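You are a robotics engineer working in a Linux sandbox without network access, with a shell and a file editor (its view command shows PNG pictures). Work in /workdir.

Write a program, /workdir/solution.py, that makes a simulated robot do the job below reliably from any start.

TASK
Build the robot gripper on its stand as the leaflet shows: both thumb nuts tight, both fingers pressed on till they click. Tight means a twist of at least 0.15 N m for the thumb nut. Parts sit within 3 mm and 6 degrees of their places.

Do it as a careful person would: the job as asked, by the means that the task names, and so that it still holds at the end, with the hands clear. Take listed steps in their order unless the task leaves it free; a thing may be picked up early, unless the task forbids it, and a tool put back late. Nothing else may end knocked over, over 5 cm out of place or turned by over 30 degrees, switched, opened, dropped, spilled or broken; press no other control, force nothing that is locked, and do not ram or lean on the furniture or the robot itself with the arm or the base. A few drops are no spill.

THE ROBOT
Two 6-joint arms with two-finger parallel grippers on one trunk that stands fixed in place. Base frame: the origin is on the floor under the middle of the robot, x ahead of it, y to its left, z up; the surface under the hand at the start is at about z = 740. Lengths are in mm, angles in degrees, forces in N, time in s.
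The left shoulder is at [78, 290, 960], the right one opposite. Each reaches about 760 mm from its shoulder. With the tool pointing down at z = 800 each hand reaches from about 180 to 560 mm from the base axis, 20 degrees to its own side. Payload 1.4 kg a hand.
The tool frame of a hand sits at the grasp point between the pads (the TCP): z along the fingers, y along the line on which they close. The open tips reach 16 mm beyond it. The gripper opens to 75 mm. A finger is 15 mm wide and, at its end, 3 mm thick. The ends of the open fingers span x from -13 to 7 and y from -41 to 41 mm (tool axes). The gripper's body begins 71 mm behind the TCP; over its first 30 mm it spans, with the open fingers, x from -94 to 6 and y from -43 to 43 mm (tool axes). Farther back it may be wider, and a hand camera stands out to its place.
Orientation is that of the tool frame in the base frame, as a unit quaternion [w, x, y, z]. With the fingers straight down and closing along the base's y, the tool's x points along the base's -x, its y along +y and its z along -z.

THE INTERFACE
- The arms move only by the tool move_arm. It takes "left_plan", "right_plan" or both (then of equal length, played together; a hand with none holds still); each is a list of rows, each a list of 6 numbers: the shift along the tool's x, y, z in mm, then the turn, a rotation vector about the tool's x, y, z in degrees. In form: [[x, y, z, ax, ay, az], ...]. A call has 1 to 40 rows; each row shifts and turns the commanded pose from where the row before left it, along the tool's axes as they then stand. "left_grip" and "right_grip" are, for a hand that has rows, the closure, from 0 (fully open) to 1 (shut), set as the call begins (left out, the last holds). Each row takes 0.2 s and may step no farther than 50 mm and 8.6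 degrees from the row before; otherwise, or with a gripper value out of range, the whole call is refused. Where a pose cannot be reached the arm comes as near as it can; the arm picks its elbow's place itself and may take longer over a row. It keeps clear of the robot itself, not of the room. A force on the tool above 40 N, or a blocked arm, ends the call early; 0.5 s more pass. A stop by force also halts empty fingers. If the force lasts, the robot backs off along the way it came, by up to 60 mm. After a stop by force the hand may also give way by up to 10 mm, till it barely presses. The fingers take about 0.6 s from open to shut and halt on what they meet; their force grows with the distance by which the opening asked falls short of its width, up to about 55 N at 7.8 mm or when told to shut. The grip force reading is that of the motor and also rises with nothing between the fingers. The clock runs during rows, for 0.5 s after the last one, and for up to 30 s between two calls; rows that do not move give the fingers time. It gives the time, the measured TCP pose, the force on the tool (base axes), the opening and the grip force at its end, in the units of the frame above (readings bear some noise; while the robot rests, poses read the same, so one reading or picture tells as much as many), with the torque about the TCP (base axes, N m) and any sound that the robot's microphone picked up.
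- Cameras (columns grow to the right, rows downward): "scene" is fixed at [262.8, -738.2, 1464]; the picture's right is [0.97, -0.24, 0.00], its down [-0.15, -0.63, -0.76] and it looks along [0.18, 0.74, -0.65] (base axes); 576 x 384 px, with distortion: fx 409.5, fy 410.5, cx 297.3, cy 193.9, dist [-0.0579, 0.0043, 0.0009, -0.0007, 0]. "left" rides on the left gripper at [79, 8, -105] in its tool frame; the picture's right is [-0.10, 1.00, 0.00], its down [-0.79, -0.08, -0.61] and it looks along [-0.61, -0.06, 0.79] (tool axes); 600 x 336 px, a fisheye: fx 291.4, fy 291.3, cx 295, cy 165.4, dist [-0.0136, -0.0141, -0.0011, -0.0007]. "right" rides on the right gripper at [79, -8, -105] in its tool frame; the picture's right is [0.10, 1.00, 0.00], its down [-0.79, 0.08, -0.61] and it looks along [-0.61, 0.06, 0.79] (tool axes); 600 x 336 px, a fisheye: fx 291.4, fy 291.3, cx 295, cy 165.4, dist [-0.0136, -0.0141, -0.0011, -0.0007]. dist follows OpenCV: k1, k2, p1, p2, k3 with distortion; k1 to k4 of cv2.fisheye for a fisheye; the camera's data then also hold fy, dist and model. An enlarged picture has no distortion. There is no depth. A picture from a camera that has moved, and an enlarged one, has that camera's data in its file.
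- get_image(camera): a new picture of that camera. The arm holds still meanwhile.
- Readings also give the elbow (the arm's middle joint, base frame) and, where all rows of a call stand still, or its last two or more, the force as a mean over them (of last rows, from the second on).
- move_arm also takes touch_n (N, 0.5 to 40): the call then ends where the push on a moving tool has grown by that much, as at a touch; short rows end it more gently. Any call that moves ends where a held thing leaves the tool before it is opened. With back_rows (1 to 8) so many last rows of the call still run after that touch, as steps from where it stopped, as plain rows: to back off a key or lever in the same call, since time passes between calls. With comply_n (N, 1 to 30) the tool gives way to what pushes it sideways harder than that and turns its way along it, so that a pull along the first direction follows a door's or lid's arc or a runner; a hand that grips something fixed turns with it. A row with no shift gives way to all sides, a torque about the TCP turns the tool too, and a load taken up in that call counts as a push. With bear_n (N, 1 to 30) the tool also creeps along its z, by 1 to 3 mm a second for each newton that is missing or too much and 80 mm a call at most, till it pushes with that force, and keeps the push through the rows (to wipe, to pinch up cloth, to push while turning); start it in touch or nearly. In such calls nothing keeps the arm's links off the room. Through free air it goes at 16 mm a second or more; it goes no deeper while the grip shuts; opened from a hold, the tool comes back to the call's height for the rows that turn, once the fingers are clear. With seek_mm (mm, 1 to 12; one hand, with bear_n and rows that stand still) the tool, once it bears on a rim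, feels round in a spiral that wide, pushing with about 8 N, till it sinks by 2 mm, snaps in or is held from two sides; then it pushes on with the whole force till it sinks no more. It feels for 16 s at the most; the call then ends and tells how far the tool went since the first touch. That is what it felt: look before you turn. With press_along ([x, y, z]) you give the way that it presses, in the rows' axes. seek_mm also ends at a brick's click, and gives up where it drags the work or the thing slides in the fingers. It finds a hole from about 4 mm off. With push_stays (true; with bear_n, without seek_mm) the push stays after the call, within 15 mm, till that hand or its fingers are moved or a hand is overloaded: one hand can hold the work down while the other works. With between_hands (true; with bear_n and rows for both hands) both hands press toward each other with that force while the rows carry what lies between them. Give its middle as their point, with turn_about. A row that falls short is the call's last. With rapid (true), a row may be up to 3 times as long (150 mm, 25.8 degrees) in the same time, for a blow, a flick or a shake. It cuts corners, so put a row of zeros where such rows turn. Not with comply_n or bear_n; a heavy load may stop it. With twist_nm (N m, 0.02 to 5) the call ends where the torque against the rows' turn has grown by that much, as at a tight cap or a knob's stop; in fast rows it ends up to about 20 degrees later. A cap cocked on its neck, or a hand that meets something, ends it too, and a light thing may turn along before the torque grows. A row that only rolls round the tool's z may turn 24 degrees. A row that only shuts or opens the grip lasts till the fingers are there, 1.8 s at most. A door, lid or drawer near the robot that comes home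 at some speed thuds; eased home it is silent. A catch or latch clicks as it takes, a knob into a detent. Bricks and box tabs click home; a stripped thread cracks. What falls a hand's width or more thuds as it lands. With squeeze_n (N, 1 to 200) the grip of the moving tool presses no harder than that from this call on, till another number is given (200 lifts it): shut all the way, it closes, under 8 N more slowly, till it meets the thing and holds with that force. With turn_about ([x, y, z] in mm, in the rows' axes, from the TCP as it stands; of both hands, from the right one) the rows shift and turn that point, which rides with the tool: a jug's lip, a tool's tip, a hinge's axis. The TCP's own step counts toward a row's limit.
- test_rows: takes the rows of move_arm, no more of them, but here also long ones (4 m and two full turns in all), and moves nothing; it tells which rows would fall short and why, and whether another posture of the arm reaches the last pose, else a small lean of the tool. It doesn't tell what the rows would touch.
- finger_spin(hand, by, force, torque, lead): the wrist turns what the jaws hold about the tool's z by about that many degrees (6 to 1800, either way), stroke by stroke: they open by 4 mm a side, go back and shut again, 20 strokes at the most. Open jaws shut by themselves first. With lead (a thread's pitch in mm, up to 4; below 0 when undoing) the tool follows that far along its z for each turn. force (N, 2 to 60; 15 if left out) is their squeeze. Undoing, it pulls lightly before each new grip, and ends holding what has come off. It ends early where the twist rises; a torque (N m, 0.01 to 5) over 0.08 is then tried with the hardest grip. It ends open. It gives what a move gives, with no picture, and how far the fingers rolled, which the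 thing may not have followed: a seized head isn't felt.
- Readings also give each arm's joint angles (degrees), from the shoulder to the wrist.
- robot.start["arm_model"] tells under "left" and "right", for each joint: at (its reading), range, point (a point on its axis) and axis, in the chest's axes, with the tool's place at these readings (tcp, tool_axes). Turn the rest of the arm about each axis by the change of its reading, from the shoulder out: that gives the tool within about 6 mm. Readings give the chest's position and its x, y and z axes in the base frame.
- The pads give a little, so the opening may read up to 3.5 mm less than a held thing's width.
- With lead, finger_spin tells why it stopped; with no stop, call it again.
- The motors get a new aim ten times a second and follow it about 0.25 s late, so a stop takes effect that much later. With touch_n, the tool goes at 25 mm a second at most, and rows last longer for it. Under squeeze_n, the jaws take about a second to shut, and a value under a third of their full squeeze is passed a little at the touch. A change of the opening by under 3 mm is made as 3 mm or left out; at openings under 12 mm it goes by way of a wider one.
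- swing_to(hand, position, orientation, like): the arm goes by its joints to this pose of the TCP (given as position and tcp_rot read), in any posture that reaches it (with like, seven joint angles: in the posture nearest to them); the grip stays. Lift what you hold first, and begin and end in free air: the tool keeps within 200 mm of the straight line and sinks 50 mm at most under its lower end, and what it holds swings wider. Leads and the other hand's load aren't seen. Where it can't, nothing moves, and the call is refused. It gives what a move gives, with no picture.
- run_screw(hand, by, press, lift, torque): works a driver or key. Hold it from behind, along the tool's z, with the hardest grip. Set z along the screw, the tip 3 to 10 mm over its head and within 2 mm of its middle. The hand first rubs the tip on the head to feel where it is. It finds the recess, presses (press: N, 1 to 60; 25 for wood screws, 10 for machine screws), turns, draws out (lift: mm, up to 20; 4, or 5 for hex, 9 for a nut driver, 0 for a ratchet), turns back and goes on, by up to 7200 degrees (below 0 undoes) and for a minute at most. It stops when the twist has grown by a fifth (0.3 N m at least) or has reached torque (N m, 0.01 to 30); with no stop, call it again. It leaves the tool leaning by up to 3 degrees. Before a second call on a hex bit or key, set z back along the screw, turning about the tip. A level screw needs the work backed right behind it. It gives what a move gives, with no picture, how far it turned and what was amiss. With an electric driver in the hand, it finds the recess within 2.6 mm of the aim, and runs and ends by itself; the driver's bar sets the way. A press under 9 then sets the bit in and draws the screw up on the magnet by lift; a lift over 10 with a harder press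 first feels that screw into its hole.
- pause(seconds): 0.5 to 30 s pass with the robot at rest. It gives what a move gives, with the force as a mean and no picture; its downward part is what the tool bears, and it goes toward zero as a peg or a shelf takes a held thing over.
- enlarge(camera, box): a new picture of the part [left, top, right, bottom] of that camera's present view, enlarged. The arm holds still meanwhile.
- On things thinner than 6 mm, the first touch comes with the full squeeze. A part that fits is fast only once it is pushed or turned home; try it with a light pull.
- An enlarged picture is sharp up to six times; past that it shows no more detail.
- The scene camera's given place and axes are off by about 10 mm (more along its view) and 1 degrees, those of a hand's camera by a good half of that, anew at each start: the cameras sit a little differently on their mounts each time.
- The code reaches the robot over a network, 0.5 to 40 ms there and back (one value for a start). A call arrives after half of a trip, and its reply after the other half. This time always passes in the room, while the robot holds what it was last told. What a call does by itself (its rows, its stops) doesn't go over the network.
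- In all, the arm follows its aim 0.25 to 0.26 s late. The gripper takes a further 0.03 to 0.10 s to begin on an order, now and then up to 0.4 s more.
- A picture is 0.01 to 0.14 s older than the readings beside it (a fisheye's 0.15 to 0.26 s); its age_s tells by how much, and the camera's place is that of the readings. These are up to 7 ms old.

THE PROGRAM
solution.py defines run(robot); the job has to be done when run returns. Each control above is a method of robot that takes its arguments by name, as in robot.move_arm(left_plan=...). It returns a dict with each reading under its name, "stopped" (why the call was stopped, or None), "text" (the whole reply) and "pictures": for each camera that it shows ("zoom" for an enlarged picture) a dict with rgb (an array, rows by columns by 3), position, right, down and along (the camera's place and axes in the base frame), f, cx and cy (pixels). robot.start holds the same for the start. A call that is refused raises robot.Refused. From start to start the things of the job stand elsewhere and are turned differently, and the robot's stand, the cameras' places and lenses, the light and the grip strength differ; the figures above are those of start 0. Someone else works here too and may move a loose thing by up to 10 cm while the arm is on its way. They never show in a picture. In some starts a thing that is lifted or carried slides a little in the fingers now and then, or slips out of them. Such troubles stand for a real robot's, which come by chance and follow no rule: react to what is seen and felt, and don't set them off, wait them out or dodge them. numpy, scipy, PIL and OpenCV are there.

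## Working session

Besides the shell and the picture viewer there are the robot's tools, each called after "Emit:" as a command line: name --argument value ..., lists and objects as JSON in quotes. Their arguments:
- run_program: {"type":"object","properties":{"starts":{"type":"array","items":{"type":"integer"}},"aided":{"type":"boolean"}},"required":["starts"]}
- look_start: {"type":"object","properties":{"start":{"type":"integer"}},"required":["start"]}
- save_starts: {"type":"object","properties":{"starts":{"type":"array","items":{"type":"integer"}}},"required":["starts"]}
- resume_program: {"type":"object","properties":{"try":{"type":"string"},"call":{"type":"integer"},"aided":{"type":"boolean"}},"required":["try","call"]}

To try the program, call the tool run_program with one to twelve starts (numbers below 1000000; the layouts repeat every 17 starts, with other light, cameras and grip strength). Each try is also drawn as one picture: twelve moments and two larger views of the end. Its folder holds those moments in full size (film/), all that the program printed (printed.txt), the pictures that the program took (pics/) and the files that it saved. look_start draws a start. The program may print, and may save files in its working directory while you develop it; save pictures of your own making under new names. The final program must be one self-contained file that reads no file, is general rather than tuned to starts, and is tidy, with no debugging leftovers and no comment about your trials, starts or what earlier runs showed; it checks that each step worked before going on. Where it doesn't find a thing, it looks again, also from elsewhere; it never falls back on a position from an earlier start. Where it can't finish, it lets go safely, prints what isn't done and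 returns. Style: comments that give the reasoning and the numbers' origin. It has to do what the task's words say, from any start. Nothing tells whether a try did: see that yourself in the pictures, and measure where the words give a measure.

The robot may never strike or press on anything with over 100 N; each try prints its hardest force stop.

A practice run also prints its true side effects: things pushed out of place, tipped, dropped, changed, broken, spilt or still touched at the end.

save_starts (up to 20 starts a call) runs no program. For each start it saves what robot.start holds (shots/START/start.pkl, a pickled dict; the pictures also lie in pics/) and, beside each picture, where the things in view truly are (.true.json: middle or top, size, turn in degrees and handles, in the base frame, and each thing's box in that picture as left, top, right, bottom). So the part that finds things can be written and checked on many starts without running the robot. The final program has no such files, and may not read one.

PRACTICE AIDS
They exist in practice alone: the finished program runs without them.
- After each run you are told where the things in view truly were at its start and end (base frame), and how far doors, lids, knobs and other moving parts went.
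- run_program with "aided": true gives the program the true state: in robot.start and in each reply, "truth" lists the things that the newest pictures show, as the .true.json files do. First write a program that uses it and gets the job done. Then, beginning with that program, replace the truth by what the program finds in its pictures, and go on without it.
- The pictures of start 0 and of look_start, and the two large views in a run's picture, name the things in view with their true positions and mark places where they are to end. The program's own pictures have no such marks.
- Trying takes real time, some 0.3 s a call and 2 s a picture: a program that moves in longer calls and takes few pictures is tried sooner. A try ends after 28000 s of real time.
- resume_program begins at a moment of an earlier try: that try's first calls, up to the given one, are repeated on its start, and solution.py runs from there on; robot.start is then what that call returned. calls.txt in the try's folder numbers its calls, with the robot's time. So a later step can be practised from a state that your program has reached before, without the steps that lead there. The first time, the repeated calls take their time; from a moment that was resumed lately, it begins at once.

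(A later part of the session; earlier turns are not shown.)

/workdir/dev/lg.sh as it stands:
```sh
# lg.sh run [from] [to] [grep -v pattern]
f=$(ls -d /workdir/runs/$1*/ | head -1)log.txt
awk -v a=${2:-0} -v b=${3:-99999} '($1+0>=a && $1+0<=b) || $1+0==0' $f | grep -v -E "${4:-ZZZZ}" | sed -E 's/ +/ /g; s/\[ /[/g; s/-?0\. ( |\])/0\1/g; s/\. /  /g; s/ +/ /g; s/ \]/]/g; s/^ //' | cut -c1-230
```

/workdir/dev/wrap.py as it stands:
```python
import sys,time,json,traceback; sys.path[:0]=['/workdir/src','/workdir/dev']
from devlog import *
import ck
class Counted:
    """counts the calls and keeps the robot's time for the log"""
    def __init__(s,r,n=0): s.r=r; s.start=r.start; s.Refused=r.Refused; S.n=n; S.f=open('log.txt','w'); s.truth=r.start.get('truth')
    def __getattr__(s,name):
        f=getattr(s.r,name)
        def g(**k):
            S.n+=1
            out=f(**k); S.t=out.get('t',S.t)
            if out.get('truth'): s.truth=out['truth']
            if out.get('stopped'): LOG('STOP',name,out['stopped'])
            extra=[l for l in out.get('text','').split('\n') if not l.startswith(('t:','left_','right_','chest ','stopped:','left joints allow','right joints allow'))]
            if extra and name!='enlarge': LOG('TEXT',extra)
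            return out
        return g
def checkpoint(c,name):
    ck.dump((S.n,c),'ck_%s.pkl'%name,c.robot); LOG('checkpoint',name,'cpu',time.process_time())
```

View /workdir/runs/043_start110/film.png

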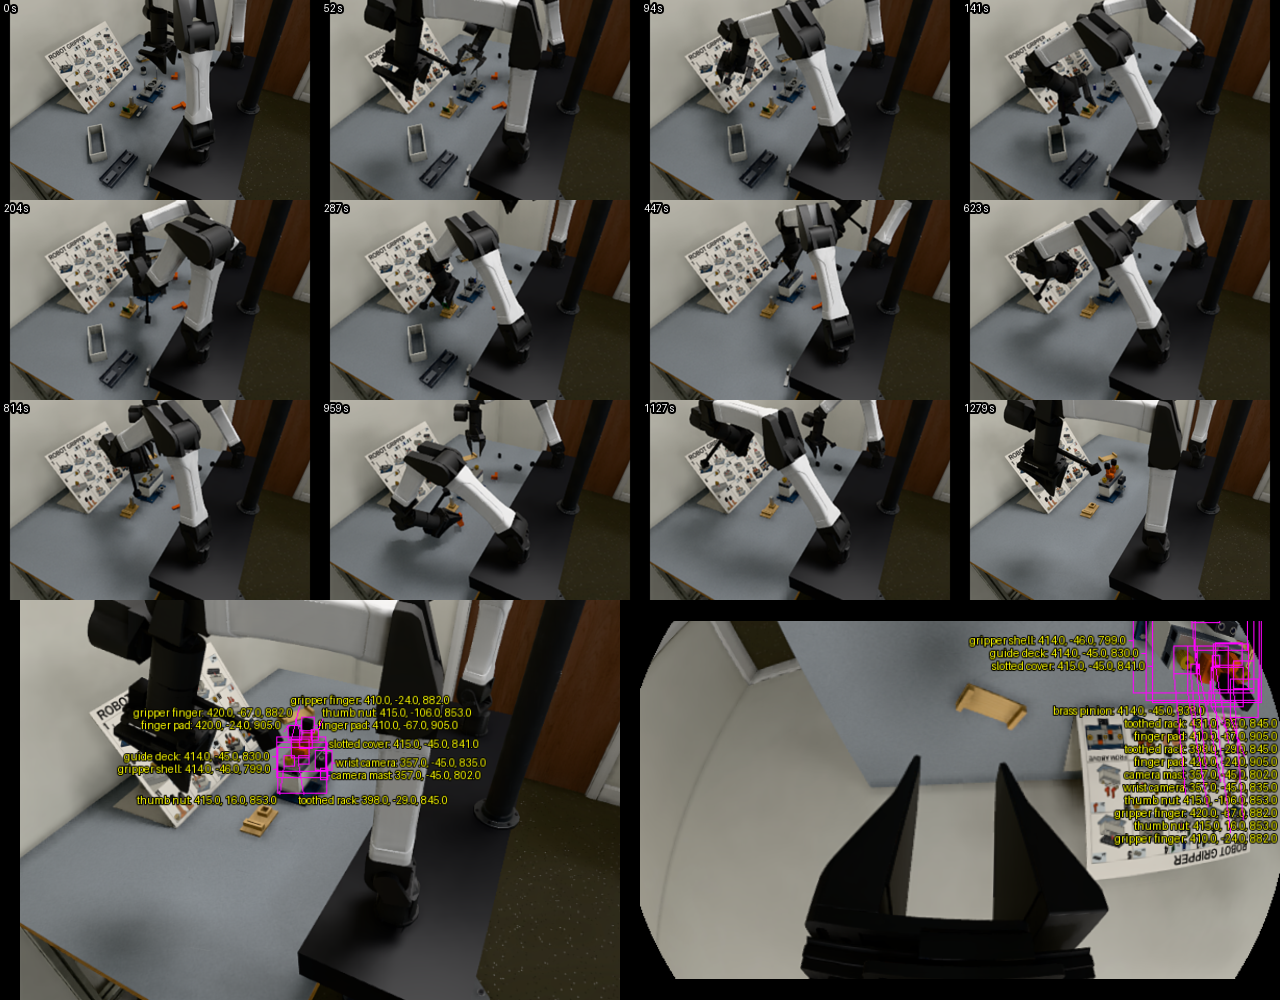

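```bash
cd /workdir; sh dev/lg.sh 043_start110 | tail -60; cat dev/devrun.py
```

```text
909 1236.3 watcher True 4051 200 373.53 0.25 -0.09
911 1236.3 observe [fing:114/0.76 fing:154/0.70 stand:55/0.80 deck:97/0.69 shel:41/0.12 pini:35/0.33 thum:72/0.62 cove:206/0.68 fing:82/0.92 fing:152/0.79 thum:68/0.81 cove:114/0.87] [0.5 -0 0.4 0.6 -0 0.5 -0.1 -0.1 0.1 -0.6 -0.3 
911 1236.3 FINAL [0 -0.61 0] 4.17 [0.23 0.09 0.6 0.85 -0.6 -0.11] [-0.35 -0.41 0.03 -0 0 -0.04]
911 1236.3 HALT no hand gets at the finger pad
914 1241.0 watcher True 4095 200 372.43 0.30 -0.19
916 1241.0 observe [fing:113/0.75 fing:140/0.70 stand:35/0.80 deck:82/0.54 shel:31/0.32 pini:26/0.22 thum:76/0.64 cove:190/0.59 fing:82/0.92 fing:153/0.81 thum:69/0.78 cove:112/0.88] [-0.1 -0 -0 0.1 -0.2 0 0.1 -0.1 0 0.1 -0 -0.3]
916 1241.0 FINAL [0 -0.72 0] 4.08 [0.25 0.27 0.53 0.99 -0.73 0.2] [-0.35 -0.41 0.03 -0 0 -0.04]
916 1241.0 HALT no hand gets at the finger pad
919 1246.6 watcher True 4116 200 378.42 0.17 -0.05
921 1246.6 observe [fing:91/0.72 fing:150/0.69 stand:44/0.67 deck:85/0.62 shel:32/0.16 pini:29/0.30 thum:61/0.60 cove:188/0.63 fing:93/0.86 fing:136/0.78 thum:99/0.75 cove:196/0.77] [0 -0 -0 -0.2 0.1 0.3 -0.1 0 -0 0.1 0.2 0.3]
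921 1246.6 FINAL [0 -0.73 0] 4.02 [0.3 0.29 0.48 0.58 -0.55 0.2] [-0.35 -0.41 0.03 -0 0 -0.04]
921 1246.6 HALT no hand gets at the finger pad
924 1251.3 watcher True 4113 200 368.83 0.23 -0.10
926 1251.3 observe [fing:90/0.81 fing:135/0.71 stand:55/0.83 deck:83/0.52 shel:32/0.44 thum:71/0.61 cove:187/0.56 fing:80/0.92 fing:168/0.84 deck:96/1.00 thum:80/0.78 cove:203/0.78] [0 -0 0 0.3 0.1 -0.1 0.1 0 0 -0.1 -0.2 0]
926 1251.3 FINAL [0 -0.72 0] 4.09 [0.21 0.17 0.56 1.04 -0.52 0.15] [-0.35 -0.41 0.03 -0 0 -0.04]
929 1256.5 watcher True 3974 200 369.40 0.23 -0.04
931 1256.5 observe [fing:88/0.75 fing:151/0.64 stand:48/0.74 deck:150/0.66 thum:71/0.60 thum:87/0.23 cove:251/0.76 fing:81/0.84 fing:146/0.80 thum:60/0.86 cove:45/0.94] [-2 0.3 -0.2 0.2 -2.3 2.2 -0.5 -0.5 -0.1 -2.2 0.5 0.1]
931 1256.5 FINAL [0 -0.7 0] 3.33 [0.11 0.21 0.66 0.69 -0.02 1.02] [0.5 1.38 0.04 0.1 -0 -1.89]
931 1256.5 HALT no hand gets at the finger pad
934 1260.4 watcher True 3996 200 369.72 0.38 -0.11
936 1260.4 observe [fing:112/0.76 fing:157/0.64 stand:58/0.56 deck:60/0.22 thum:87/0.38 cove:224/0.84 fing:82/0.91 fing:146/0.81 thum:63/0.92 cove:64/0.96] [-0.4 0.3 0.1 -0.1 -0.4 0.4 -0.2 -0.1 0.1 -0.2 0.3 -0.4]
936 1260.4 FINAL [0 -0.77 0] 3.56 [0.06 0.25 0.72 0.89 -0.23 1.81] [0.51 1.37 0.03 0.11 -0.01 -1.89]
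936 1260.4 HALT no hand gets at the finger pad
939 1265.6 watcher True 3973 200 375.80 0.25 -0.10
941 1265.6 observe [fing:111/0.88 fing:157/0.73 stand:73/0.54 deck:151/0.59 shel:65/0.69 thum:56/0.60 thum:102/0.55 cove:224/0.67 fing:71/0.92 fing:116/0.82 deck:66/0.85 thum:41/0.78 cove:75/0.82] [-0.4 0.1 -0.2 1 -0.5 -0 0.3 0 0.
941 1265.6 FINAL [0 -0.43 0] 3.98 [0.14 0.22 0.58 1.9 -0.36 1.6] [0.5 1.38 0.03 0.12 -0.01 -1.89]
941 1265.6 HALT no hand gets at the finger pad
944 1271.1 watcher True 3956 200 276.54 0.28 -0.02
946 1271.1 observe [fing:113/0.88 fing:169/0.75 stand:54/0.68 deck:111/0.45 shel:43/0.70 thum:91/0.62 cove:255/0.53 fing:90/0.84 fing:183/0.85 deck:48/0.83 thum:88/0.91 cove:99/0.63] [0.1 0.1 0.1 0.2 0.2 -0.4 0.1 -0.1 0.1 -0 -0.1 
946 1271.1 FINAL [0 -0.32 0] 3.93 [0.11 0.22 0.64 1.96 -0.19 1.26] [0.51 1.37 0.04 0.12 -0.01 -1.89]
from wrap import *
from l_main import *
import json
def snap(c):
    c.table=c.stand.pose[2,3]-FEET
    for t in c.things[1:]:
        rests=[shift(0,0,18)] if t.kind is COVER else [shift(0,0,5.7)] if t.kind in (BOARD,MAST) else t.kind.rests if t.kind else [np.eye(4)]
        r=max(rests,key=lambda r:r[2,:3]@t.pose[2,:3]); W=pose(rot_z(heading(t.pose@inv(r))))@r
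        t.pose=shift(*(t.middle()-apply(W,t.model.middle))[:2],c.table)@W
def setup(robot):
    cfg=json.load(open('/workdir/dev/cfg.json'))
    r=Counted(robot)
    if cfg.get('resume'):
        S.n,c=ck.load(cfg['resume'],r)
        c.__class__=Builder
        for k,v in dict(placed={},shunned=[],last_seen=None,fresh_grip=False,fallen=set()).items(): c.__dict__.setdefault(k,v)
        c.__dict__.setdefault('done',list(c.placed))
        for t in c.things: t.likely=max(t.likely,SURE)
        if 'found' in cfg['resume']: snap(c)
        for a in c.arms: a.__dict__.setdefault('snapped',False); a.__dict__.setdefault('fixed',False); a.__dict__.setdefault('span',0); a.__dict__.setdefault('kick',np.tile([0.12,0,0,-0.1,-0.05,0],(2,1)))
    else:
        c=Builder(r)
        for a in c.arms: a.find_aim()
        c.find_all(); checkpoint(c,'found')
    return c,cfg
def run(robot):
    c=None
    try:
        c,cfg=setup(robot)
        if not c.placed: c.set_aside(); checkpoint(c,'0')
        for k,step in enumerate(STEPS[:cfg['until']]):
            if step not in c.done:
                c.bring(step.kind,step)
                if step.thread: c.fasten(step)
                c.done.append(step)
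                checkpoint(c,str(k+1))
        if cfg['until']>=17: c.final_check(); c.withdraw()
    except Exception:
        LOG(traceback.format_exc())
        if c: checkpoint(c,'fail')
    print('done',len(c.done) if c else None)
```

```bash
cd /workdir; cat src/j_work.py | head -280
```

```text
from i_grasp import *


# ----------------------------------------------------------------------------------------------
# Taking parts up and setting them down.
# ----------------------------------------------------------------------------------------------

SQUEEZE = 35  # N: holds the heaviest part at any lean, and is far from crushing any
RIVAL_ODDS = 1.2  # the wrong way round gets a fifth of the right one's evidence, but for a pad up to all of it


class Handler(Planner):
    def __init__(self, robot):
        super().__init__(robot)
        self.last_seen = None  # where a part went missing
        self.fallen = set()  # the kinds of which one has gone missing, and may lie any way up since

    def locate(self, arm, thing, reach, spread, rivals=()):
        """Correct a part's pose by a close picture. Halts if the part is gone, or lies as a rival pose has it."""
        model, found = thing.model, []
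        picture = arm.picture(thing.middle(), model.radius + reach + 6)
        hiders, back, weight = self.hiders(picture, [thing]), inv(picture.pose), np.array(spread[:3]) ** -2.0
        for W in [thing.pose, *rivals]:
            middle = apply(back @ W, model.middle)
            change, _ = best_shift(picture, [(model, back @ W)], reach * picture.f / middle[2], hiders, coarse=4)
            # Of the places on that line of sight, take the one that the spread makes likeliest.
            ray, to_eye = (picture.pose[:3, :3] @ v for v in (apply(change, middle), -middle))
            slid = to_eye - ray * (ray @ (weight * to_eye)) / (ray @ (weight * ray))
            W, result = settle(picture, model, shift(*slid) @ W, hiders, spread, (14, 7, 3))
            found.append((*judge(picture, model, back @ W, hiders, result), W))
        k = np.argmax([f[0] / (RIVAL_ODDS if k else 1) for k, f in enumerate(found)])
        _, likely, W = found[k]
        LOG(' locate', k, [round(f[0]) for f in found], likely, delta_of(inv([thing.pose, *rivals][k]) @ W))  # dev
        KEEP('locate ' + thing.kind.name, picture, [(model, back @ W)] + hiders)  # dev
        if likely < 0.2:
            self.lose(thing, "the %s is not where it was")
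        # The picture gives the part against the hand, so the arm is corrected rather than the table's height.
        arm.chain = arm.chain.moved(shift(0, 0, thing.middle()[2] - apply(W, model.middle)[2]))
        thing.pose = self.level(thing, [thing.pose, *rivals][k], W)
        if k:
            raise Halt("the %s lies the other way round" % thing.kind.name)

    def rivals(self, thing):
        """The poses that a part's own may be mistaken for: end for end. Only one that has fallen may be upside down."""
        kind, found = thing.kind, []
        for axis in (X, Y, Z) if kind.period == 360 else (X, Y):
            flipped = thing.pose @ about(kind.model.middle, np.r_[0, 0, 0, 180 * axis])
            rest = max(kind.rests, key=lambda rest: rest[2, :3] @ flipped[2, :3])
            if rest[2, :3] @ flipped[2, :3] > 0.97 and (kind in self.fallen or kind.period == 360):
                W = pose(rot_z(heading(flipped @ inv(rest)))) @ rest
                found.append(shift(*thing.middle() - apply(W, kind.model.middle)) @ W)
        return found

    def grip(self, thing, h, site):
        """Shut the jaws on a part. It is looked at on the way down and again between the jaws, as it may have
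        been moved. Gives its pose in the tool's frame in case the jaws have not squared it."""
        arm, true_hold, width = site.arm, site.holds.tools[h], site.holds.widths[h]
        part, tool, opening = site.choice(h)
        hold, closing = inv(thing.pose) @ tool, (inv(thing.pose) @ part @ true_hold)[:3, 1]
        self.travel(arm, arm.chain.joints(tool @ shift(0, 0, -STANDOFF)), opening, rest=0)
        arm.find_aim()
        self.locate(arm, thing, 10, [4, 4, 2, 0.7, 0.7, 5], () if thing.built else self.rivals(thing))
        arm.glide(thing.pose @ hold, 16, rest=2)
        for attempt in range(3):
            if arm.lost_aim:
                raise Halt("the %s hand met something" % arm.side)
            self.locate(arm, thing, 5, [2, 2, 1.2, 0.5, 0.5, 3])
            now, goal = arm.tool(), thing.pose @ hold
            miss = delta_of(inv(now) @ goal)
            LOG(' at grip', miss)  # dev
            if attempt == 2 or (np.abs(miss) < [2, 1.3, 2, 4, 6, 4]).all():
                break
            arm.nudge(now[:3, 3], (miss.reshape(2, 3) @ now[:3, :3].T).ravel(), np.repeat([0.7, 2.0], 3))
        arm.wait(6, opening=0, squeeze_n=SQUEEZE)
        LOG(' shut', arm.width, width, arm.reply[arm.side + '_grasp_force'])  # dev
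        if abs(arm.width - width + 1.2) > 3.5:
            arm.wait(2, opening)
            raise Halt("the %s hand missed the %s" % (arm.side, thing.kind.name))
        # The jaws have centred the part, and squared it with their faces unless friction has kept it askew.
        askew = inv(arm.tool()) @ thing.pose
        square = about(PINCH, np.r_[0, 0, 0, np.degrees(np.cross(askew[:3, :3] @ closing, Y))]) @ askew
        square, askew = (shift(0, -apply(G @ hold, PINCH)[1], 0) @ G for G in (square, askew))
        arm.held, arm.span, self.fresh_grip = (thing, square), width, True
        return askew

    def fetch(self, thing, h, site):
        """Take a part up."""
        askew = self.grip(thing, h, site)
        self.lift(site.arm, 28)
        site.arm.forget_fix()
        self.weigh_up(site.arm, [askew] if site.skewed[site.checked[h][0]] else [])

    def lift(self, arm, height):
        """Raise a hand straight up, as far toward a height as it can go."""
        for up in np.linspace(height, 0, 5)[:-1]:
            if arm.margin(arm.chain.joints(shift(0, 0, up) @ arm.tool())) > 1:
                return arm.glide(shift(0, 0, up) @ arm.tool(), 9, rest=2)

    def level(self, thing, known, W):
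        """A measured pose, with the height and the lean of a known one. A round part that stands upright
        keeps its heading, too."""
        round_one = not thing.kind.period and abs(known[2, 2]) > 0.9
        level = pose(rot_z(0 if round_one else heading(W @ inv(known)))) @ known
        return shift(*(apply(W, thing.model.middle) - apply(level, thing.model.middle)) * [1, 1, 0]) @ level

    def nearest_turn(self, kind, A, B):
        """Of the turns that leave a part as it is, the one that brings B nearest to A."""
        M = A[:2, :3] @ B[:2, :3].T
        angle = np.degrees(np.arctan2(M[1, 0] - M[0, 1], M[0, 0] + M[1, 1]))
        return pose(rot_z(angle - wrap(angle, kind.period) if kind.period else angle))

    def weigh_up(self, arm, others=()):
        """Measure how a part sits in the jaws. It can have slid along them and swung about their axis."""
        self.check_hold(arm)
        thing, G = arm.held
        model = thing.model
        picture = arm.picture(apply(arm.tool() @ G, model.middle), model.radius + 14)
        hiders, eye = self.hiders(picture, [thing]), inv(arm.mount())
        deeper = unit(apply(G, model.middle) - arm.mount()[:3, 3]) * [1, 0, 1]
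        near = [G, *others, shift(*4 * deeper) @ G, shift(*-4 * deeper) @ G]
        swung, found = [about(PINCH, [0, 0, 0, 0, swing, 0]) @ G for swing in range(-48, 49, 8)], []
        for guesses, reach in ((near, 3), (swung, 10)):
            slid = []
            for guess in guesses:
                T = eye @ guess
                change, score = best_shift(picture, [(model, T)], reach * picture.f / 140, hiders, coarse=4)
                moved = inv(eye)[:3, :3] @ (apply(change @ T, model.middle) - apply(T, model.middle))
                slid.append((score, shift(*moved * [1, 0, 1]) @ guess))
            for _, guess in sorted(slid, key=lambda s: -s[0])[:4]:
                result = fit([(picture, model, hiders)], lambda v: [eye @ about(PINCH, v) @ guess], [1.3, 0.8, 1.3, 2, 4, 2])
                fitted = about(PINCH, result.values) @ guess
                evidence, likely = judge(picture, model, eye @ fitted, hiders, result)
                # A firm grip seldom lets a part go far, so a big change needs stronger evidence.
                change = delta_of(shift(*-PINCH) @ fitted @ inv(G) @ shift(*PINCH))
                found.append((evidence / (1 + (norm(change[:3]) / 12) ** 2 + (change[4] / 25) ** 2), likely, fitted))
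        _, likely, best = max(found, key=lambda f: f[0])
        LOG(' in hand', likely, delta_of(shift(*-PINCH) @ best @ inv(G) @ shift(*PINCH)), arm.width)  # dev
        KEEP('hand ' + thing.kind.name, picture, [(model, eye @ best)] + hiders)  # dev
        if likely > 0.24:
            arm.held = thing, best

    def check_hold(self, arm):
        """Jaws that have shut further than the part's width allows have lost it."""
        if arm.width < arm.span - min(5, 0.85 * arm.span):
            thing, G = arm.held
            thing.pose, arm.held = arm.tool() @ G, None
            self.lose(thing, "the %s slipped from the jaws")

    def lose(self, thing, why):
        """Take a part off the map; it has to be looked for before the work goes on."""
        self.things = [t for t in self.things if t is not thing]
        self.last_seen = thing.middle()
        self.fallen.add(thing.kind)
        raise Halt(why % thing.kind.name)

    def retreat(self, arm):
        """Draw an open hand away, upward or backward, whichever leaves more air."""
        start, ways = arm.tool(), []
        for share in (0.0, 0.5, 1.0):
            way = unit(share * -start[:3, 2] + (1 - share) * Z)
            for length in (60, 40, 20):
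                line = [shift(*way * s) @ start for s in np.linspace(0, length, 6)[1:]]
                if arm.margin(arm.chain.joints(line[-1])) > 1:
                    gaps = [self.hand_gap(T, arm.width) for T in line]
                    ways.append((min(min(gaps), 5) + 0.05 * gaps[-1], line[-1]))
                    break
        if ways:
            arm.glide(max(ways, key=lambda w: w[0])[1], 14, rest=1)

    def set_down(self, arm, part, opening):
        """Put the part in hand on the table and let go."""
        thing = arm.held[0]
        self.travel(arm, arm.chain.joints(shift(0, 0, 28) @ part @ inv(arm.held[1])), rest=0)
        self.weigh_up(arm)
        tool = part @ inv(arm.held[1])
        tool = shift(0, 0, max(0.0, self.table + 1 - apply(tool, hand_corners(opening))[:, 2].min())) @ tool
        # 2 mm more than the arm's model asks for makes sure that it touches; the arm gives way.
        arm.glide(shift(0, 0, -2) @ tool, 9, free=False)
        self.check_hold(arm)
        arm.relax()
        arm.wait(2, opening)
        arm.held, thing.pose = None, part
        self.retreat(arm)

    def put_away(self, arm):
        """Lower a part that fits no plan onto a free spot, as nearly at rest as the hand can get it.
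        It settles as it will, so it has to be looked for afterwards."""
        (thing, G), opening, ways = arm.held, min(arm.span + 14, OPEN), []
        for spot, angle, slant in product(self.free_spots(thing), range(0, 360, 30), range(-60, 61, 10)):
            T = pose(rot_z(angle) @ rot_y(180 + slant))
            foot = apply(T @ G, thing.model.corners)[:, 2].min()
            fall = max(0.0, foot + 2.5 - apply(T, hand_corners(opening))[:, 2].min())
            T = shift(*spot - [*apply(T @ G, thing.model.middle)[:2], foot - fall]) @ T
            askew = min(norm(rest[2, :3] - (T @ G)[2, :3]) for rest in thing.kind.rests)
            ways.append((6 * askew + fall / 4 + (slant / 45) ** 2 + norm(spot - arm.tool()[:3, 3]) / 300, T))
        for _, T in sorted(ways, key=lambda way: way[0]):
            q = arm.chain.joints(np.array([T, shift(0, 0, 30) @ T]))
            if (arm.margin(q).min() > 5 and self.link_gap(arm, q[0]) > 8 and self.hand_gap(T, opening, floor=False) > 5
                    and self.part_gap(thing.model, T @ G, floor=False) > 8):
                self.set_down(arm, T @ G, opening)
                self.lose(thing, "the %s had to be put down")
        raise Stuck("there is no place to put the %s down" % thing.kind.name)


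# ----------------------------------------------------------------------------------------------
# Fitting parts. The hand's own camera and the other hand's watch the part and its seat from two
# sides, which takes the arm's errors out and gives the depth that one camera lacks.
# ----------------------------------------------------------------------------------------------

GATE = 3.3, 6.5  # a part is lined up between these heights over its lead-in


class Fitter(Handler):
    pictures = ()  # the newest ones of the assembly

    def assembly(self, skip=()):
        return [t for t in self.things if (t.built or t is self.stand) and t not in skip]

    def sees(self, arm, point):
        """Whether a point lies in the part of a camera's view that its jaws leave free."""
        x, y, z = apply(inv(arm.camera()), point)
        return abs(x) < 0.5 * z and -0.45 * z < y < 0.03 * z and z < 480

    def post_watcher(self, arm, tools, thing, part, anew=False):
        """Put the other hand where its camera sees a part at its rim, across the working camera's view;
        anew: from another side than it does now."""
        watcher = self.other(arm)
        foot = thing.model.skin()[thing.model.skin()[:, 2] < 10]
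        marks = apply(part, foot[self.random.choice(len(foot), 40)])
        focus, busy = marks.mean(0), [arm.chain.joints(T) for T in tools]
        q, eyes = self.viewpoints(watcher, focus, (200, 460), (12, 50), aside=(-20, 20), above=(4, 22), count=8000)
        if self.sees(watcher, focus):
            q, eyes = np.vstack([q, watcher.joints()]), np.vstack([eyes, watcher.camera()[:3, 3]])
        across = unit(focus - eyes) @ unit(focus - (tools[0] @ arm.mount())[:3, 3])
        costs = 5 * across ** 2 + norm(focus - eyes) / 150 + 0.3 * self.effort(watcher, q)
        costs += 12 * anew * np.maximum(unit(focus - eyes) @ unit(focus - watcher.camera()[:3, 3]) - 0.6, 0)
        hand = hand_model(round(arm.width))
        balls, radii = arm_balls(arm, busy[0])[np.r_[2:9, -2, -1], None], BALL_RADII[np.r_[2:9, -2, -1], None]

        def hidden(eye):
            rays = marks - eye
            share = np.clip(((balls - eye) * rays).sum(-1) / (rays * rays).sum(-1), 0, 1)
            lost = (norm(eye + share[..., None] * rays - balls) < radii).any(0)
            lost |= hand.hit(apply(inv(tools[0]), eye), rays @ tools[0][:3, :3])[0] < 0.99
            return (lost | self.hidden(eye, marks)).mean()

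        apart = np.min([self.arms_gap(watcher, q, b) for b in busy], 0) > 40
        apart &= (watcher.chain.tool(q)[:, 2, :3] @ hand_corners(OPEN).T).min(1) + watcher.chain.tool(q)[:, 2, 3] > self.table + 45
        picks = np.flatnonzero(apart)[np.argsort(costs[apart])[:200]]
        costs = np.array([costs[k] + 6 * hidden(eyes[k]) for k in picks])
        watcher.forget_fix()
        found = self.go_first(watcher, q[picks], costs)
        LOG(' watcher', found, len(q), len(picks), norm(focus - watcher.camera()[:3, 3]), hidden(watcher.camera()[:3, 3]), unit(focus - watcher.camera()[:3, 3]) @ unit(focus - (tools[0] @ arm.mount())[:3, 3]))  # dev
        return [watcher] if found else []

    def watch_with_both(self, thing, below=0):
        """Point both cameras at a part of the assembly, or at a spot below it, from different sides."""
        target = thing.middle() - below * Z
        first, second = sorted(self.arms, key=lambda arm: norm(target - arm.chain.foot))
        first.forget_fix()
        if not self.look_at(first, target, 60, (230, 330), (25, 55)):
            raise Halt("no view of the %s" % thing.kind.name)
        return [first] + self.post_watcher(first, [first.tool()], thing, shift(0, 0, -below) @ thing.pose)

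    def under(self, step):
        """The parts that rock and slide together under a step's part, from the lowest up."""
        return self.under(step.on) + [self.placed[step.on]] if step.on and step.on.kind in LOOSE else []

    def observe(self, arms, thing, step, slip=1.0, margin=12):
        """Fit the assembly and a part to a picture from each of the arms. This corrects the arms for the
        time being, the part's pose (in the jaws, if it is held), and that of the loose parts under it.
        slip scales how far the part may have moved."""
        rim, group = apply(step.seat(self), [0, 0, step.rim]), self.under(step)
        reach = np.vstack([apply(self.where(thing), thing.model.corners), rim - 15, rim + 15]
                          + [t.middle() for t in group[1:]])
        centre = (reach.min(0) + reach.max(0)) / 2
        self.pictures = [arm.picture(centre, norm(reach - centre).max() + margin) for arm in arms]
        for picture in self.pictures:
            if not picture.arm.fixed:
                back = inv(picture.pose)
```

```bash
cd /workdir; cat src/j_work.py | tail -n +281
```

```text
                solids = [(t.model, back @ t.pose) for t in self.assembly([thing])]
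                change, _ = best_shift(picture, solids, 7 * picture.f / norm(apply(back, centre)),
                                       self.hiders(picture, self.assembly([thing])), coarse=4)
                picture.arm.chain = picture.arm.chain.moved(shift(*centre - apply(picture.pose @ change @ back, centre)))
                picture.pose = picture.arm.camera()
        score, weakest = self.refit(thing, group, centre, slip, {})
        if weakest < 0.4:
            self.refit(thing, group, centre, slip, {**self.seek([thing], 12, [0]), **self.seek(group, 5, [0, -4, 4, -8, 8])}, 1.1 * score)

    def where(self, thing):
        holder = self.holder(thing)
        return holder.tool() @ holder.held[1] if holder else thing.pose

    def seek(self, things, reach, leans):
        """New poses for things that have moved together by more than a fit can follow: up to reach mm,
        after a lean about the first one's x axis."""
        views, found = [(picture, self.hiders(picture, things)) for picture in self.pictures], []
        for angle in leans if things else ():
            rock = self.where(things[0]) @ pose(rot_x(angle)) @ inv(self.where(things[0]))
            moved, score = best_place(views, [(t.model, rock @ self.where(t)) for t in things], reach)
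            found.append((score, {t: shift(*moved) @ rock @ self.where(t) for t in things}))
        return max(found, key=lambda f: f[0], default=(0, {}))[1]

    def refit(self, thing, group, centre, slip, guesses, to_beat=-1.0):
        """The fit for observe(), from the known poses or from guesses. It is adopted if its count of matched
        edge points beats a number. Gives that count, and the worst share of a part that is well in view."""
        arms, holder = [picture.arm for picture in self.pictures], self.holder(thing)
        start = {t: guesses.get(t, self.where(t)) for t in [thing] + group}
        steady = [t for t in self.assembly([thing]) if t.kind not in LOOSE]
        owners = list(product(range(len(arms)), [thing] + group[-1:] + steady))
        terms = [(self.pictures[k], t.model, self.hiders(self.pictures[k], [t])) for k, t in owners]
        spread = [([0.7] * 3 + [0.1] * 3) if arm.fixed else ([2.5] * 3 + [0.4] * 3) for arm in arms]
        spread += [slip * np.array([1.5, 0.5, 1.5, 1, 2, 1] if holder else [1, 1, 1, 2, 2, 2])]
        spread += [[1.2, 0.6, 0.3, 2, 1, 1.5]] if group else []
        tool, n = holder and holder.tool(), len(arms)

        def changes(v):
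            fixes = [about(centre, six) for six in v.reshape(-1, 6)[:n]]
            if holder:
                moved = {thing: fixes[arms.index(holder)] @ tool @ about(PINCH, v[6 * n:]) @ inv(tool) @ start[thing]}
            else:
                moved = {thing: about(apply(start[thing], thing.model.middle), v[6 * n:]) @ start[thing]}
            moved.update({t: start[group[0]] @ delta(v[-6:]) @ inv(start[group[0]]) @ start[t] for t in group})
            return fixes, moved

        def places(v):
            fixes, moved = changes(v)
            backs = [inv(fix @ picture.pose) for fix, picture in zip(fixes, self.pictures)]
            return [backs[k] @ moved.get(t, t.pose) for k, t in owners]

        result = fit(terms, places, np.concatenate(spread), (16, 8, 3), 6.0)
        own = [(count, share) for (_, t), count, share in zip(owners, result.counts, result.shares) if t in start]
        score = sum(count * share for count, share in own)
        LOG('  observe' if to_beat < 0 else '  resought %.0f/%.0f' % (score, to_beat), ['%s:%d/%.2f' % (t.kind.name[:4] if t.kind else 'stand', c, s) for (_, t), c, s in zip(owners, result.counts, result.shares) if c > 25], result.values[6 * n:].round(1))  # dev
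        if score > to_beat:
            fixes, moved = changes(result.values)
            for k, picture in enumerate(self.pictures): KEEP('observe ' + thing.kind.name, picture, [(t.model, T) for (j, t), T in zip(owners, places(result.values)) if j == k] + self.hiders(picture, [t for _, t in owners]))  # dev
            for picture, arm, fix in zip(self.pictures, arms, fixes):
                arm.chain, arm.fixed = arm.chain.moved(fix), True
                picture.pose = arm.camera()
            for t, W in moved.items():
                t.pose = W
            if holder:
                holder.held = thing, inv(holder.tool()) @ thing.pose
        return score, min([share for count, share in own if count > 40], default=1.0)

    def best_guess(self, thing, guesses):
        """Of some poses of a part, the one that the newest pictures bear out best after a fit, and how well."""
        terms = [(picture, thing.model, self.hiders(picture, [thing])) for picture in self.pictures]
        found = []
        for W in guesses:
            seen = lambda v: [inv(picture.pose) @ about(apply(W, thing.model.middle), v) @ W for picture in self.pictures]
            result = fit(terms, seen, [1.2, 1.2, 1.2, 2.5, 2.5, 2.5], (10, 5, 3))
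            tinted = [likeness(picture, thing.model, T, hiders)[0] for (picture, _, hiders), T in zip(terms, seen(result.values))]
            score = np.dot(result.counts, np.multiply(result.shares, tinted)) / (sum(result.counts) + 10)
            found.append((self.pictures[0].pose @ seen(result.values)[0], score))
        LOG('  guesses', [f[1] for f in found])  # dev
        return max(enumerate(found), key=lambda f: f[1][1] * (1.15 if f[0] == 0 else 1))[1]

    def offset(self, thing, step):
        """The seat, turned as the part is, and the part's miss: shift of its foot and turn, in base axes."""
        W, seat = self.where(thing), step.seat(self)
        seat = seat @ self.nearest_turn(thing.kind, inv(seat) @ W, np.eye(4))
        return seat, np.r_[W[:3, 3] - seat[:3, 3], turn_of(W[:3, :3] @ seat[:3, :3].T)]

    def line_up(self, arm, cameras, step, aside):
        """Bring the part in hand to the gate, shifted aside by a little. From there it is dipped in by the
        shoulder alone, as other joints would first have to cross their dead bands. The gate lies on the
        arc that passes through the middle of the lead-in, 1 mm under the rim."""
        thing = arm.held[0]
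        length = max(np.abs(thing.model.corners[:, :2]).max(), 1)
        tolerance = np.array([0.4 * step.play] * 2 + [1.2] + [min(1.0, 35 / length)] * 2
                             + [np.degrees(0.4 * step.play / length) if thing.kind.period else 2])
        seen, nudges, entry = False, 0, step.rim - 1
        for attempt in range(24):
            seat, miss = self.offset(thing, step)
            point = seat[:3, 3] + miss[:3]
            arc = arm.chain.jacobian(arm.joints(), point)[:3, 1]
            miss[:3] -= aside + entry * seat[:3, 2] + arc / arc[2] * np.clip(miss[2] - entry, *GATE)
            LOG('  gate', miss)  # dev
            if norm(miss[:3]) > 6 or norm(miss[3:]) > 5:
                arm.glide(about(point, -miss + [0, 0, 1.5, 0, 0, 0]) @ arm.tool(), 12, rest=1)
                arm.relax()
                seen = False
            elif not seen:
                self.observe(cameras, thing, step)
                seen = True
            elif (np.abs(miss) < (1.2 + 0.06 * attempt) * tolerance).all() or not arm.nudge(point, -miss, tolerance):
                if nudges < 1:
                    break
                seen, nudges = False, -2
            else:
                nudges += 1
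            self.check_hold(arm)

    def dip(self, arm, step):
        """Lower the part in hand from the gate to just past its rim. Tells whether it went that far."""
        thing, q = arm.held[0], arm.joints()
        seat, miss = self.offset(thing, step)
        fall, height = arm.chain.jacobian(q, seat[:3, 3] + miss[:3])[2, 1], max(step.rim - 5.5, -2)
        arm.follow(q + np.outer([0.4, 0.7, 1], [0, (height - miss[2]) / fall, 0, 0, 0, 0]), free=False)
        self.check_hold(arm)
        LOG('  dip to', height, self.offset(thing, step)[1], arm.force)  # dev
        return self.offset(thing, step)[1][2] < height + 3

    def sink(self, arm, step, height):
        """Lower the part in hand straight toward a height over its seat. Gives the height that it reached."""
        thing = arm.held[0]
        arm.follow(arm.straight(self.offset(thing, step)[0] @ shift(0, 0, height) @ inv(arm.held[1])), free=False)
        self.check_hold(arm)
        LOG('  sink to', height, self.offset(thing, step)[1], arm.force)  # dev
        return self.offset(thing, step)[1][2]

    def press(self, arm, cameras, step):
        """Push the part in hand home: a finger till it snaps, any other part till it is down."""
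        thing, seat = arm.held[0], step.seat(self)
        point = apply(seat, step.socket)
        for force in (14, 20, 26, 32) if step.click else (6, 12):
            if arm.snapped if step.click else self.offset(thing, step)[1][2] < 1.0:
                break
            arm.wait(1, squeeze_n=200)
            arm.push(point, -force * Z)
            arm.relax(2)
            self.check_hold(arm)
            self.observe(cameras, thing, step)
            LOG('  pressed', force, arm.snapped, self.offset(thing, step)[1])  # dev
            if arm.lost_aim:
                arm.find_aim()

    def slide(self, step, finger):
        """How far a finger, and with it its rack, lies from its place along the rack's channel, as a shift."""
        along = self.stand.pose[:3, 0]
        return along * (along @ (apply(self.where(finger), step.socket) - apply(step.nominal(self), step.socket)))

    def slide_back(self, arm, cameras, step):
        """A rack slides easily in its channel. Move it back to its place by the finger that is fast on it."""
        rack, finger = self.placed[step.on], arm.held[0]
        for _ in range(4):
            miss = self.slide(step, finger)
            LOG('  rack off by', miss)  # dev
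            if norm(miss) < 1.0:
                break
            before = self.where(finger)
            arm.glide(shift(*-miss) @ arm.tool(), 3, free=False)
            arm.relax()
            rack.pose = shift(*unit(miss) * (unit(miss) @ (self.where(finger) - before)[:3, 3])) @ rack.pose
            self.observe(cameras, finger, step)

    def insert(self, arm, cameras, step, drop, tries):
        """Line the part in hand up and lower it, till it has passed its rim. Gives the least height reached.
        It goes down in stages, as the arm presses the harder the farther its aim lies beyond a stop."""
        thing, aside, lowest = arm.held[0], np.zeros(3), np.inf
        for _ in range(tries):
            self.line_up(arm, cameras, step, aside)
            stages = sorted({max(drop - 2, step.rim - 11), drop - 2}, reverse=True)
            for stage in stages if self.dip(arm, step) or thing.kind not in CAPS else ():
                if self.sink(arm, step, stage) > stage + 3.5:
                    break
            self.observe(cameras, thing, step)
            seat, miss = self.offset(thing, step)
            LOG(' down', miss)  # dev
            lowest = min(lowest, miss[2])
            if lowest < step.past(drop):
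                return lowest
            # Where it has stuck tells on which side it caught.
            aside = np.clip(aside - 0.4 * (miss[:3] - miss[2] * seat[:3, 2]) * [1, 1, 0], -0.6, 0.6)
            if arm.lost_aim:
                arm.find_aim()
            self.lift(arm, step.rim + 5 - miss[2])
        self.lift(arm, 8)
        return lowest

    def fit_part(self, arm, step, part, opening):
        """Put the part in hand into its seat, let go, and see whether it sits."""
        thing = arm.held[0]
        over = lambda height: shift(0, 0, height) @ part @ inv(arm.held[1])
        watch = lambda anew=False: self.post_watcher(arm, [over(step.rim + 3), over(step.clear + 6)], thing,
                                                     shift(0, 0, step.rim + 3) @ part, anew)
        watcher = watch()
        self.travel(arm, arm.chain.joints(over(step.clear + 6)), rest=0)
        cameras = [arm] + (watcher if watcher and self.sees(watcher[0], part[:3, 3]) else watch())
        arm.find_aim()
        self.weigh_up(arm)
        self.observe([arm], thing, step, 1.5)
        arm.snapped, drop = False, step.drop(inv(arm.held[1]), arm.span)
        lowest = self.insert(arm, cameras, step, drop, 3)
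        if lowest >= step.past(drop):
            cameras = [arm] + watch(anew=True)
            lowest = min(lowest, self.insert(arm, cameras, step, drop, 4))
        if lowest >= step.past(drop):
            if thing.kind is PAD and PAD in self.fallen and lowest > step.rim - 1.3:
                # Its ends look much alike, and this one doesn't even go over the finger's bevel.
                arm.held = thing, arm.held[1] @ about(PAD.model.middle, np.r_[0, 0, 0, 180 * X])
            raise Halt("the %s won't go in" % thing.kind.name)
        if drop == 0:
            self.press(arm, cameras, step)
        if step.click:
            if not arm.snapped and not self.holds_fast(arm, cameras, step):
                raise Halt("the finger hasn't clicked")
            self.slide_back(arm, cameras, step)
        arm.relax()
        arm.wait(2, opening)
        seat, miss = self.offset(thing, step)
        arm.held, thing.pose = None, shift(*miss[:2], 0) @ seat
        self.retreat(arm)
        self.check_seat(cameras, thing, step, miss[2])

    def holds_fast(self, arm, cameras, step):
        """Try a light pull on the part in hand."""
        arm.push(apply(step.seat(self), step.socket), 4 * Z)
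        arm.relax(2)
        self.observe(cameras, arm.held[0], step)
        return self.offset(arm.held[0], step)[1][2] < 0.8

    def check_seat(self, cameras, thing, step, height, least=0.12):
        """See whether a part that was let go at a height has got to its seat. If it hasn't by a second
        look from elsewhere either, it counts as loose again."""
        start = thing.pose
        # The task allows 3 mm and 6 degrees; two cameras measure to about 0.5 mm and 1 degree.
        for second, limit in enumerate((2.2, 2.5)):
            if second:
                thing.pose = start
                cameras = self.watch_with_both(thing)
            self.observe(cameras, thing, step, 1.5)
            thing.pose, score = self.best_guess(thing, [shift(0, 0, up) @ thing.pose for up in np.arange(0, max(height, 0) + 1.5, 3)])
            seat, miss = self.offset(thing, step)
            LOG('SEATED', thing.kind.name, miss, score)  # dev
            if score >= least and norm(miss[:3]) < limit + (len(cameras) < 2) and norm(miss[3:]) < 5.5:
                thing.built, self.placed[step] = True, thing
                thing.pose = shift(*miss[:2], 0) @ seat @ pose(rot_z(miss[5]))
                return
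        if score < least:
            self.lose(thing, "the %s is not to be seen in its seat")
        raise Halt("the %s doesn't sit right" % thing.kind.name)
```

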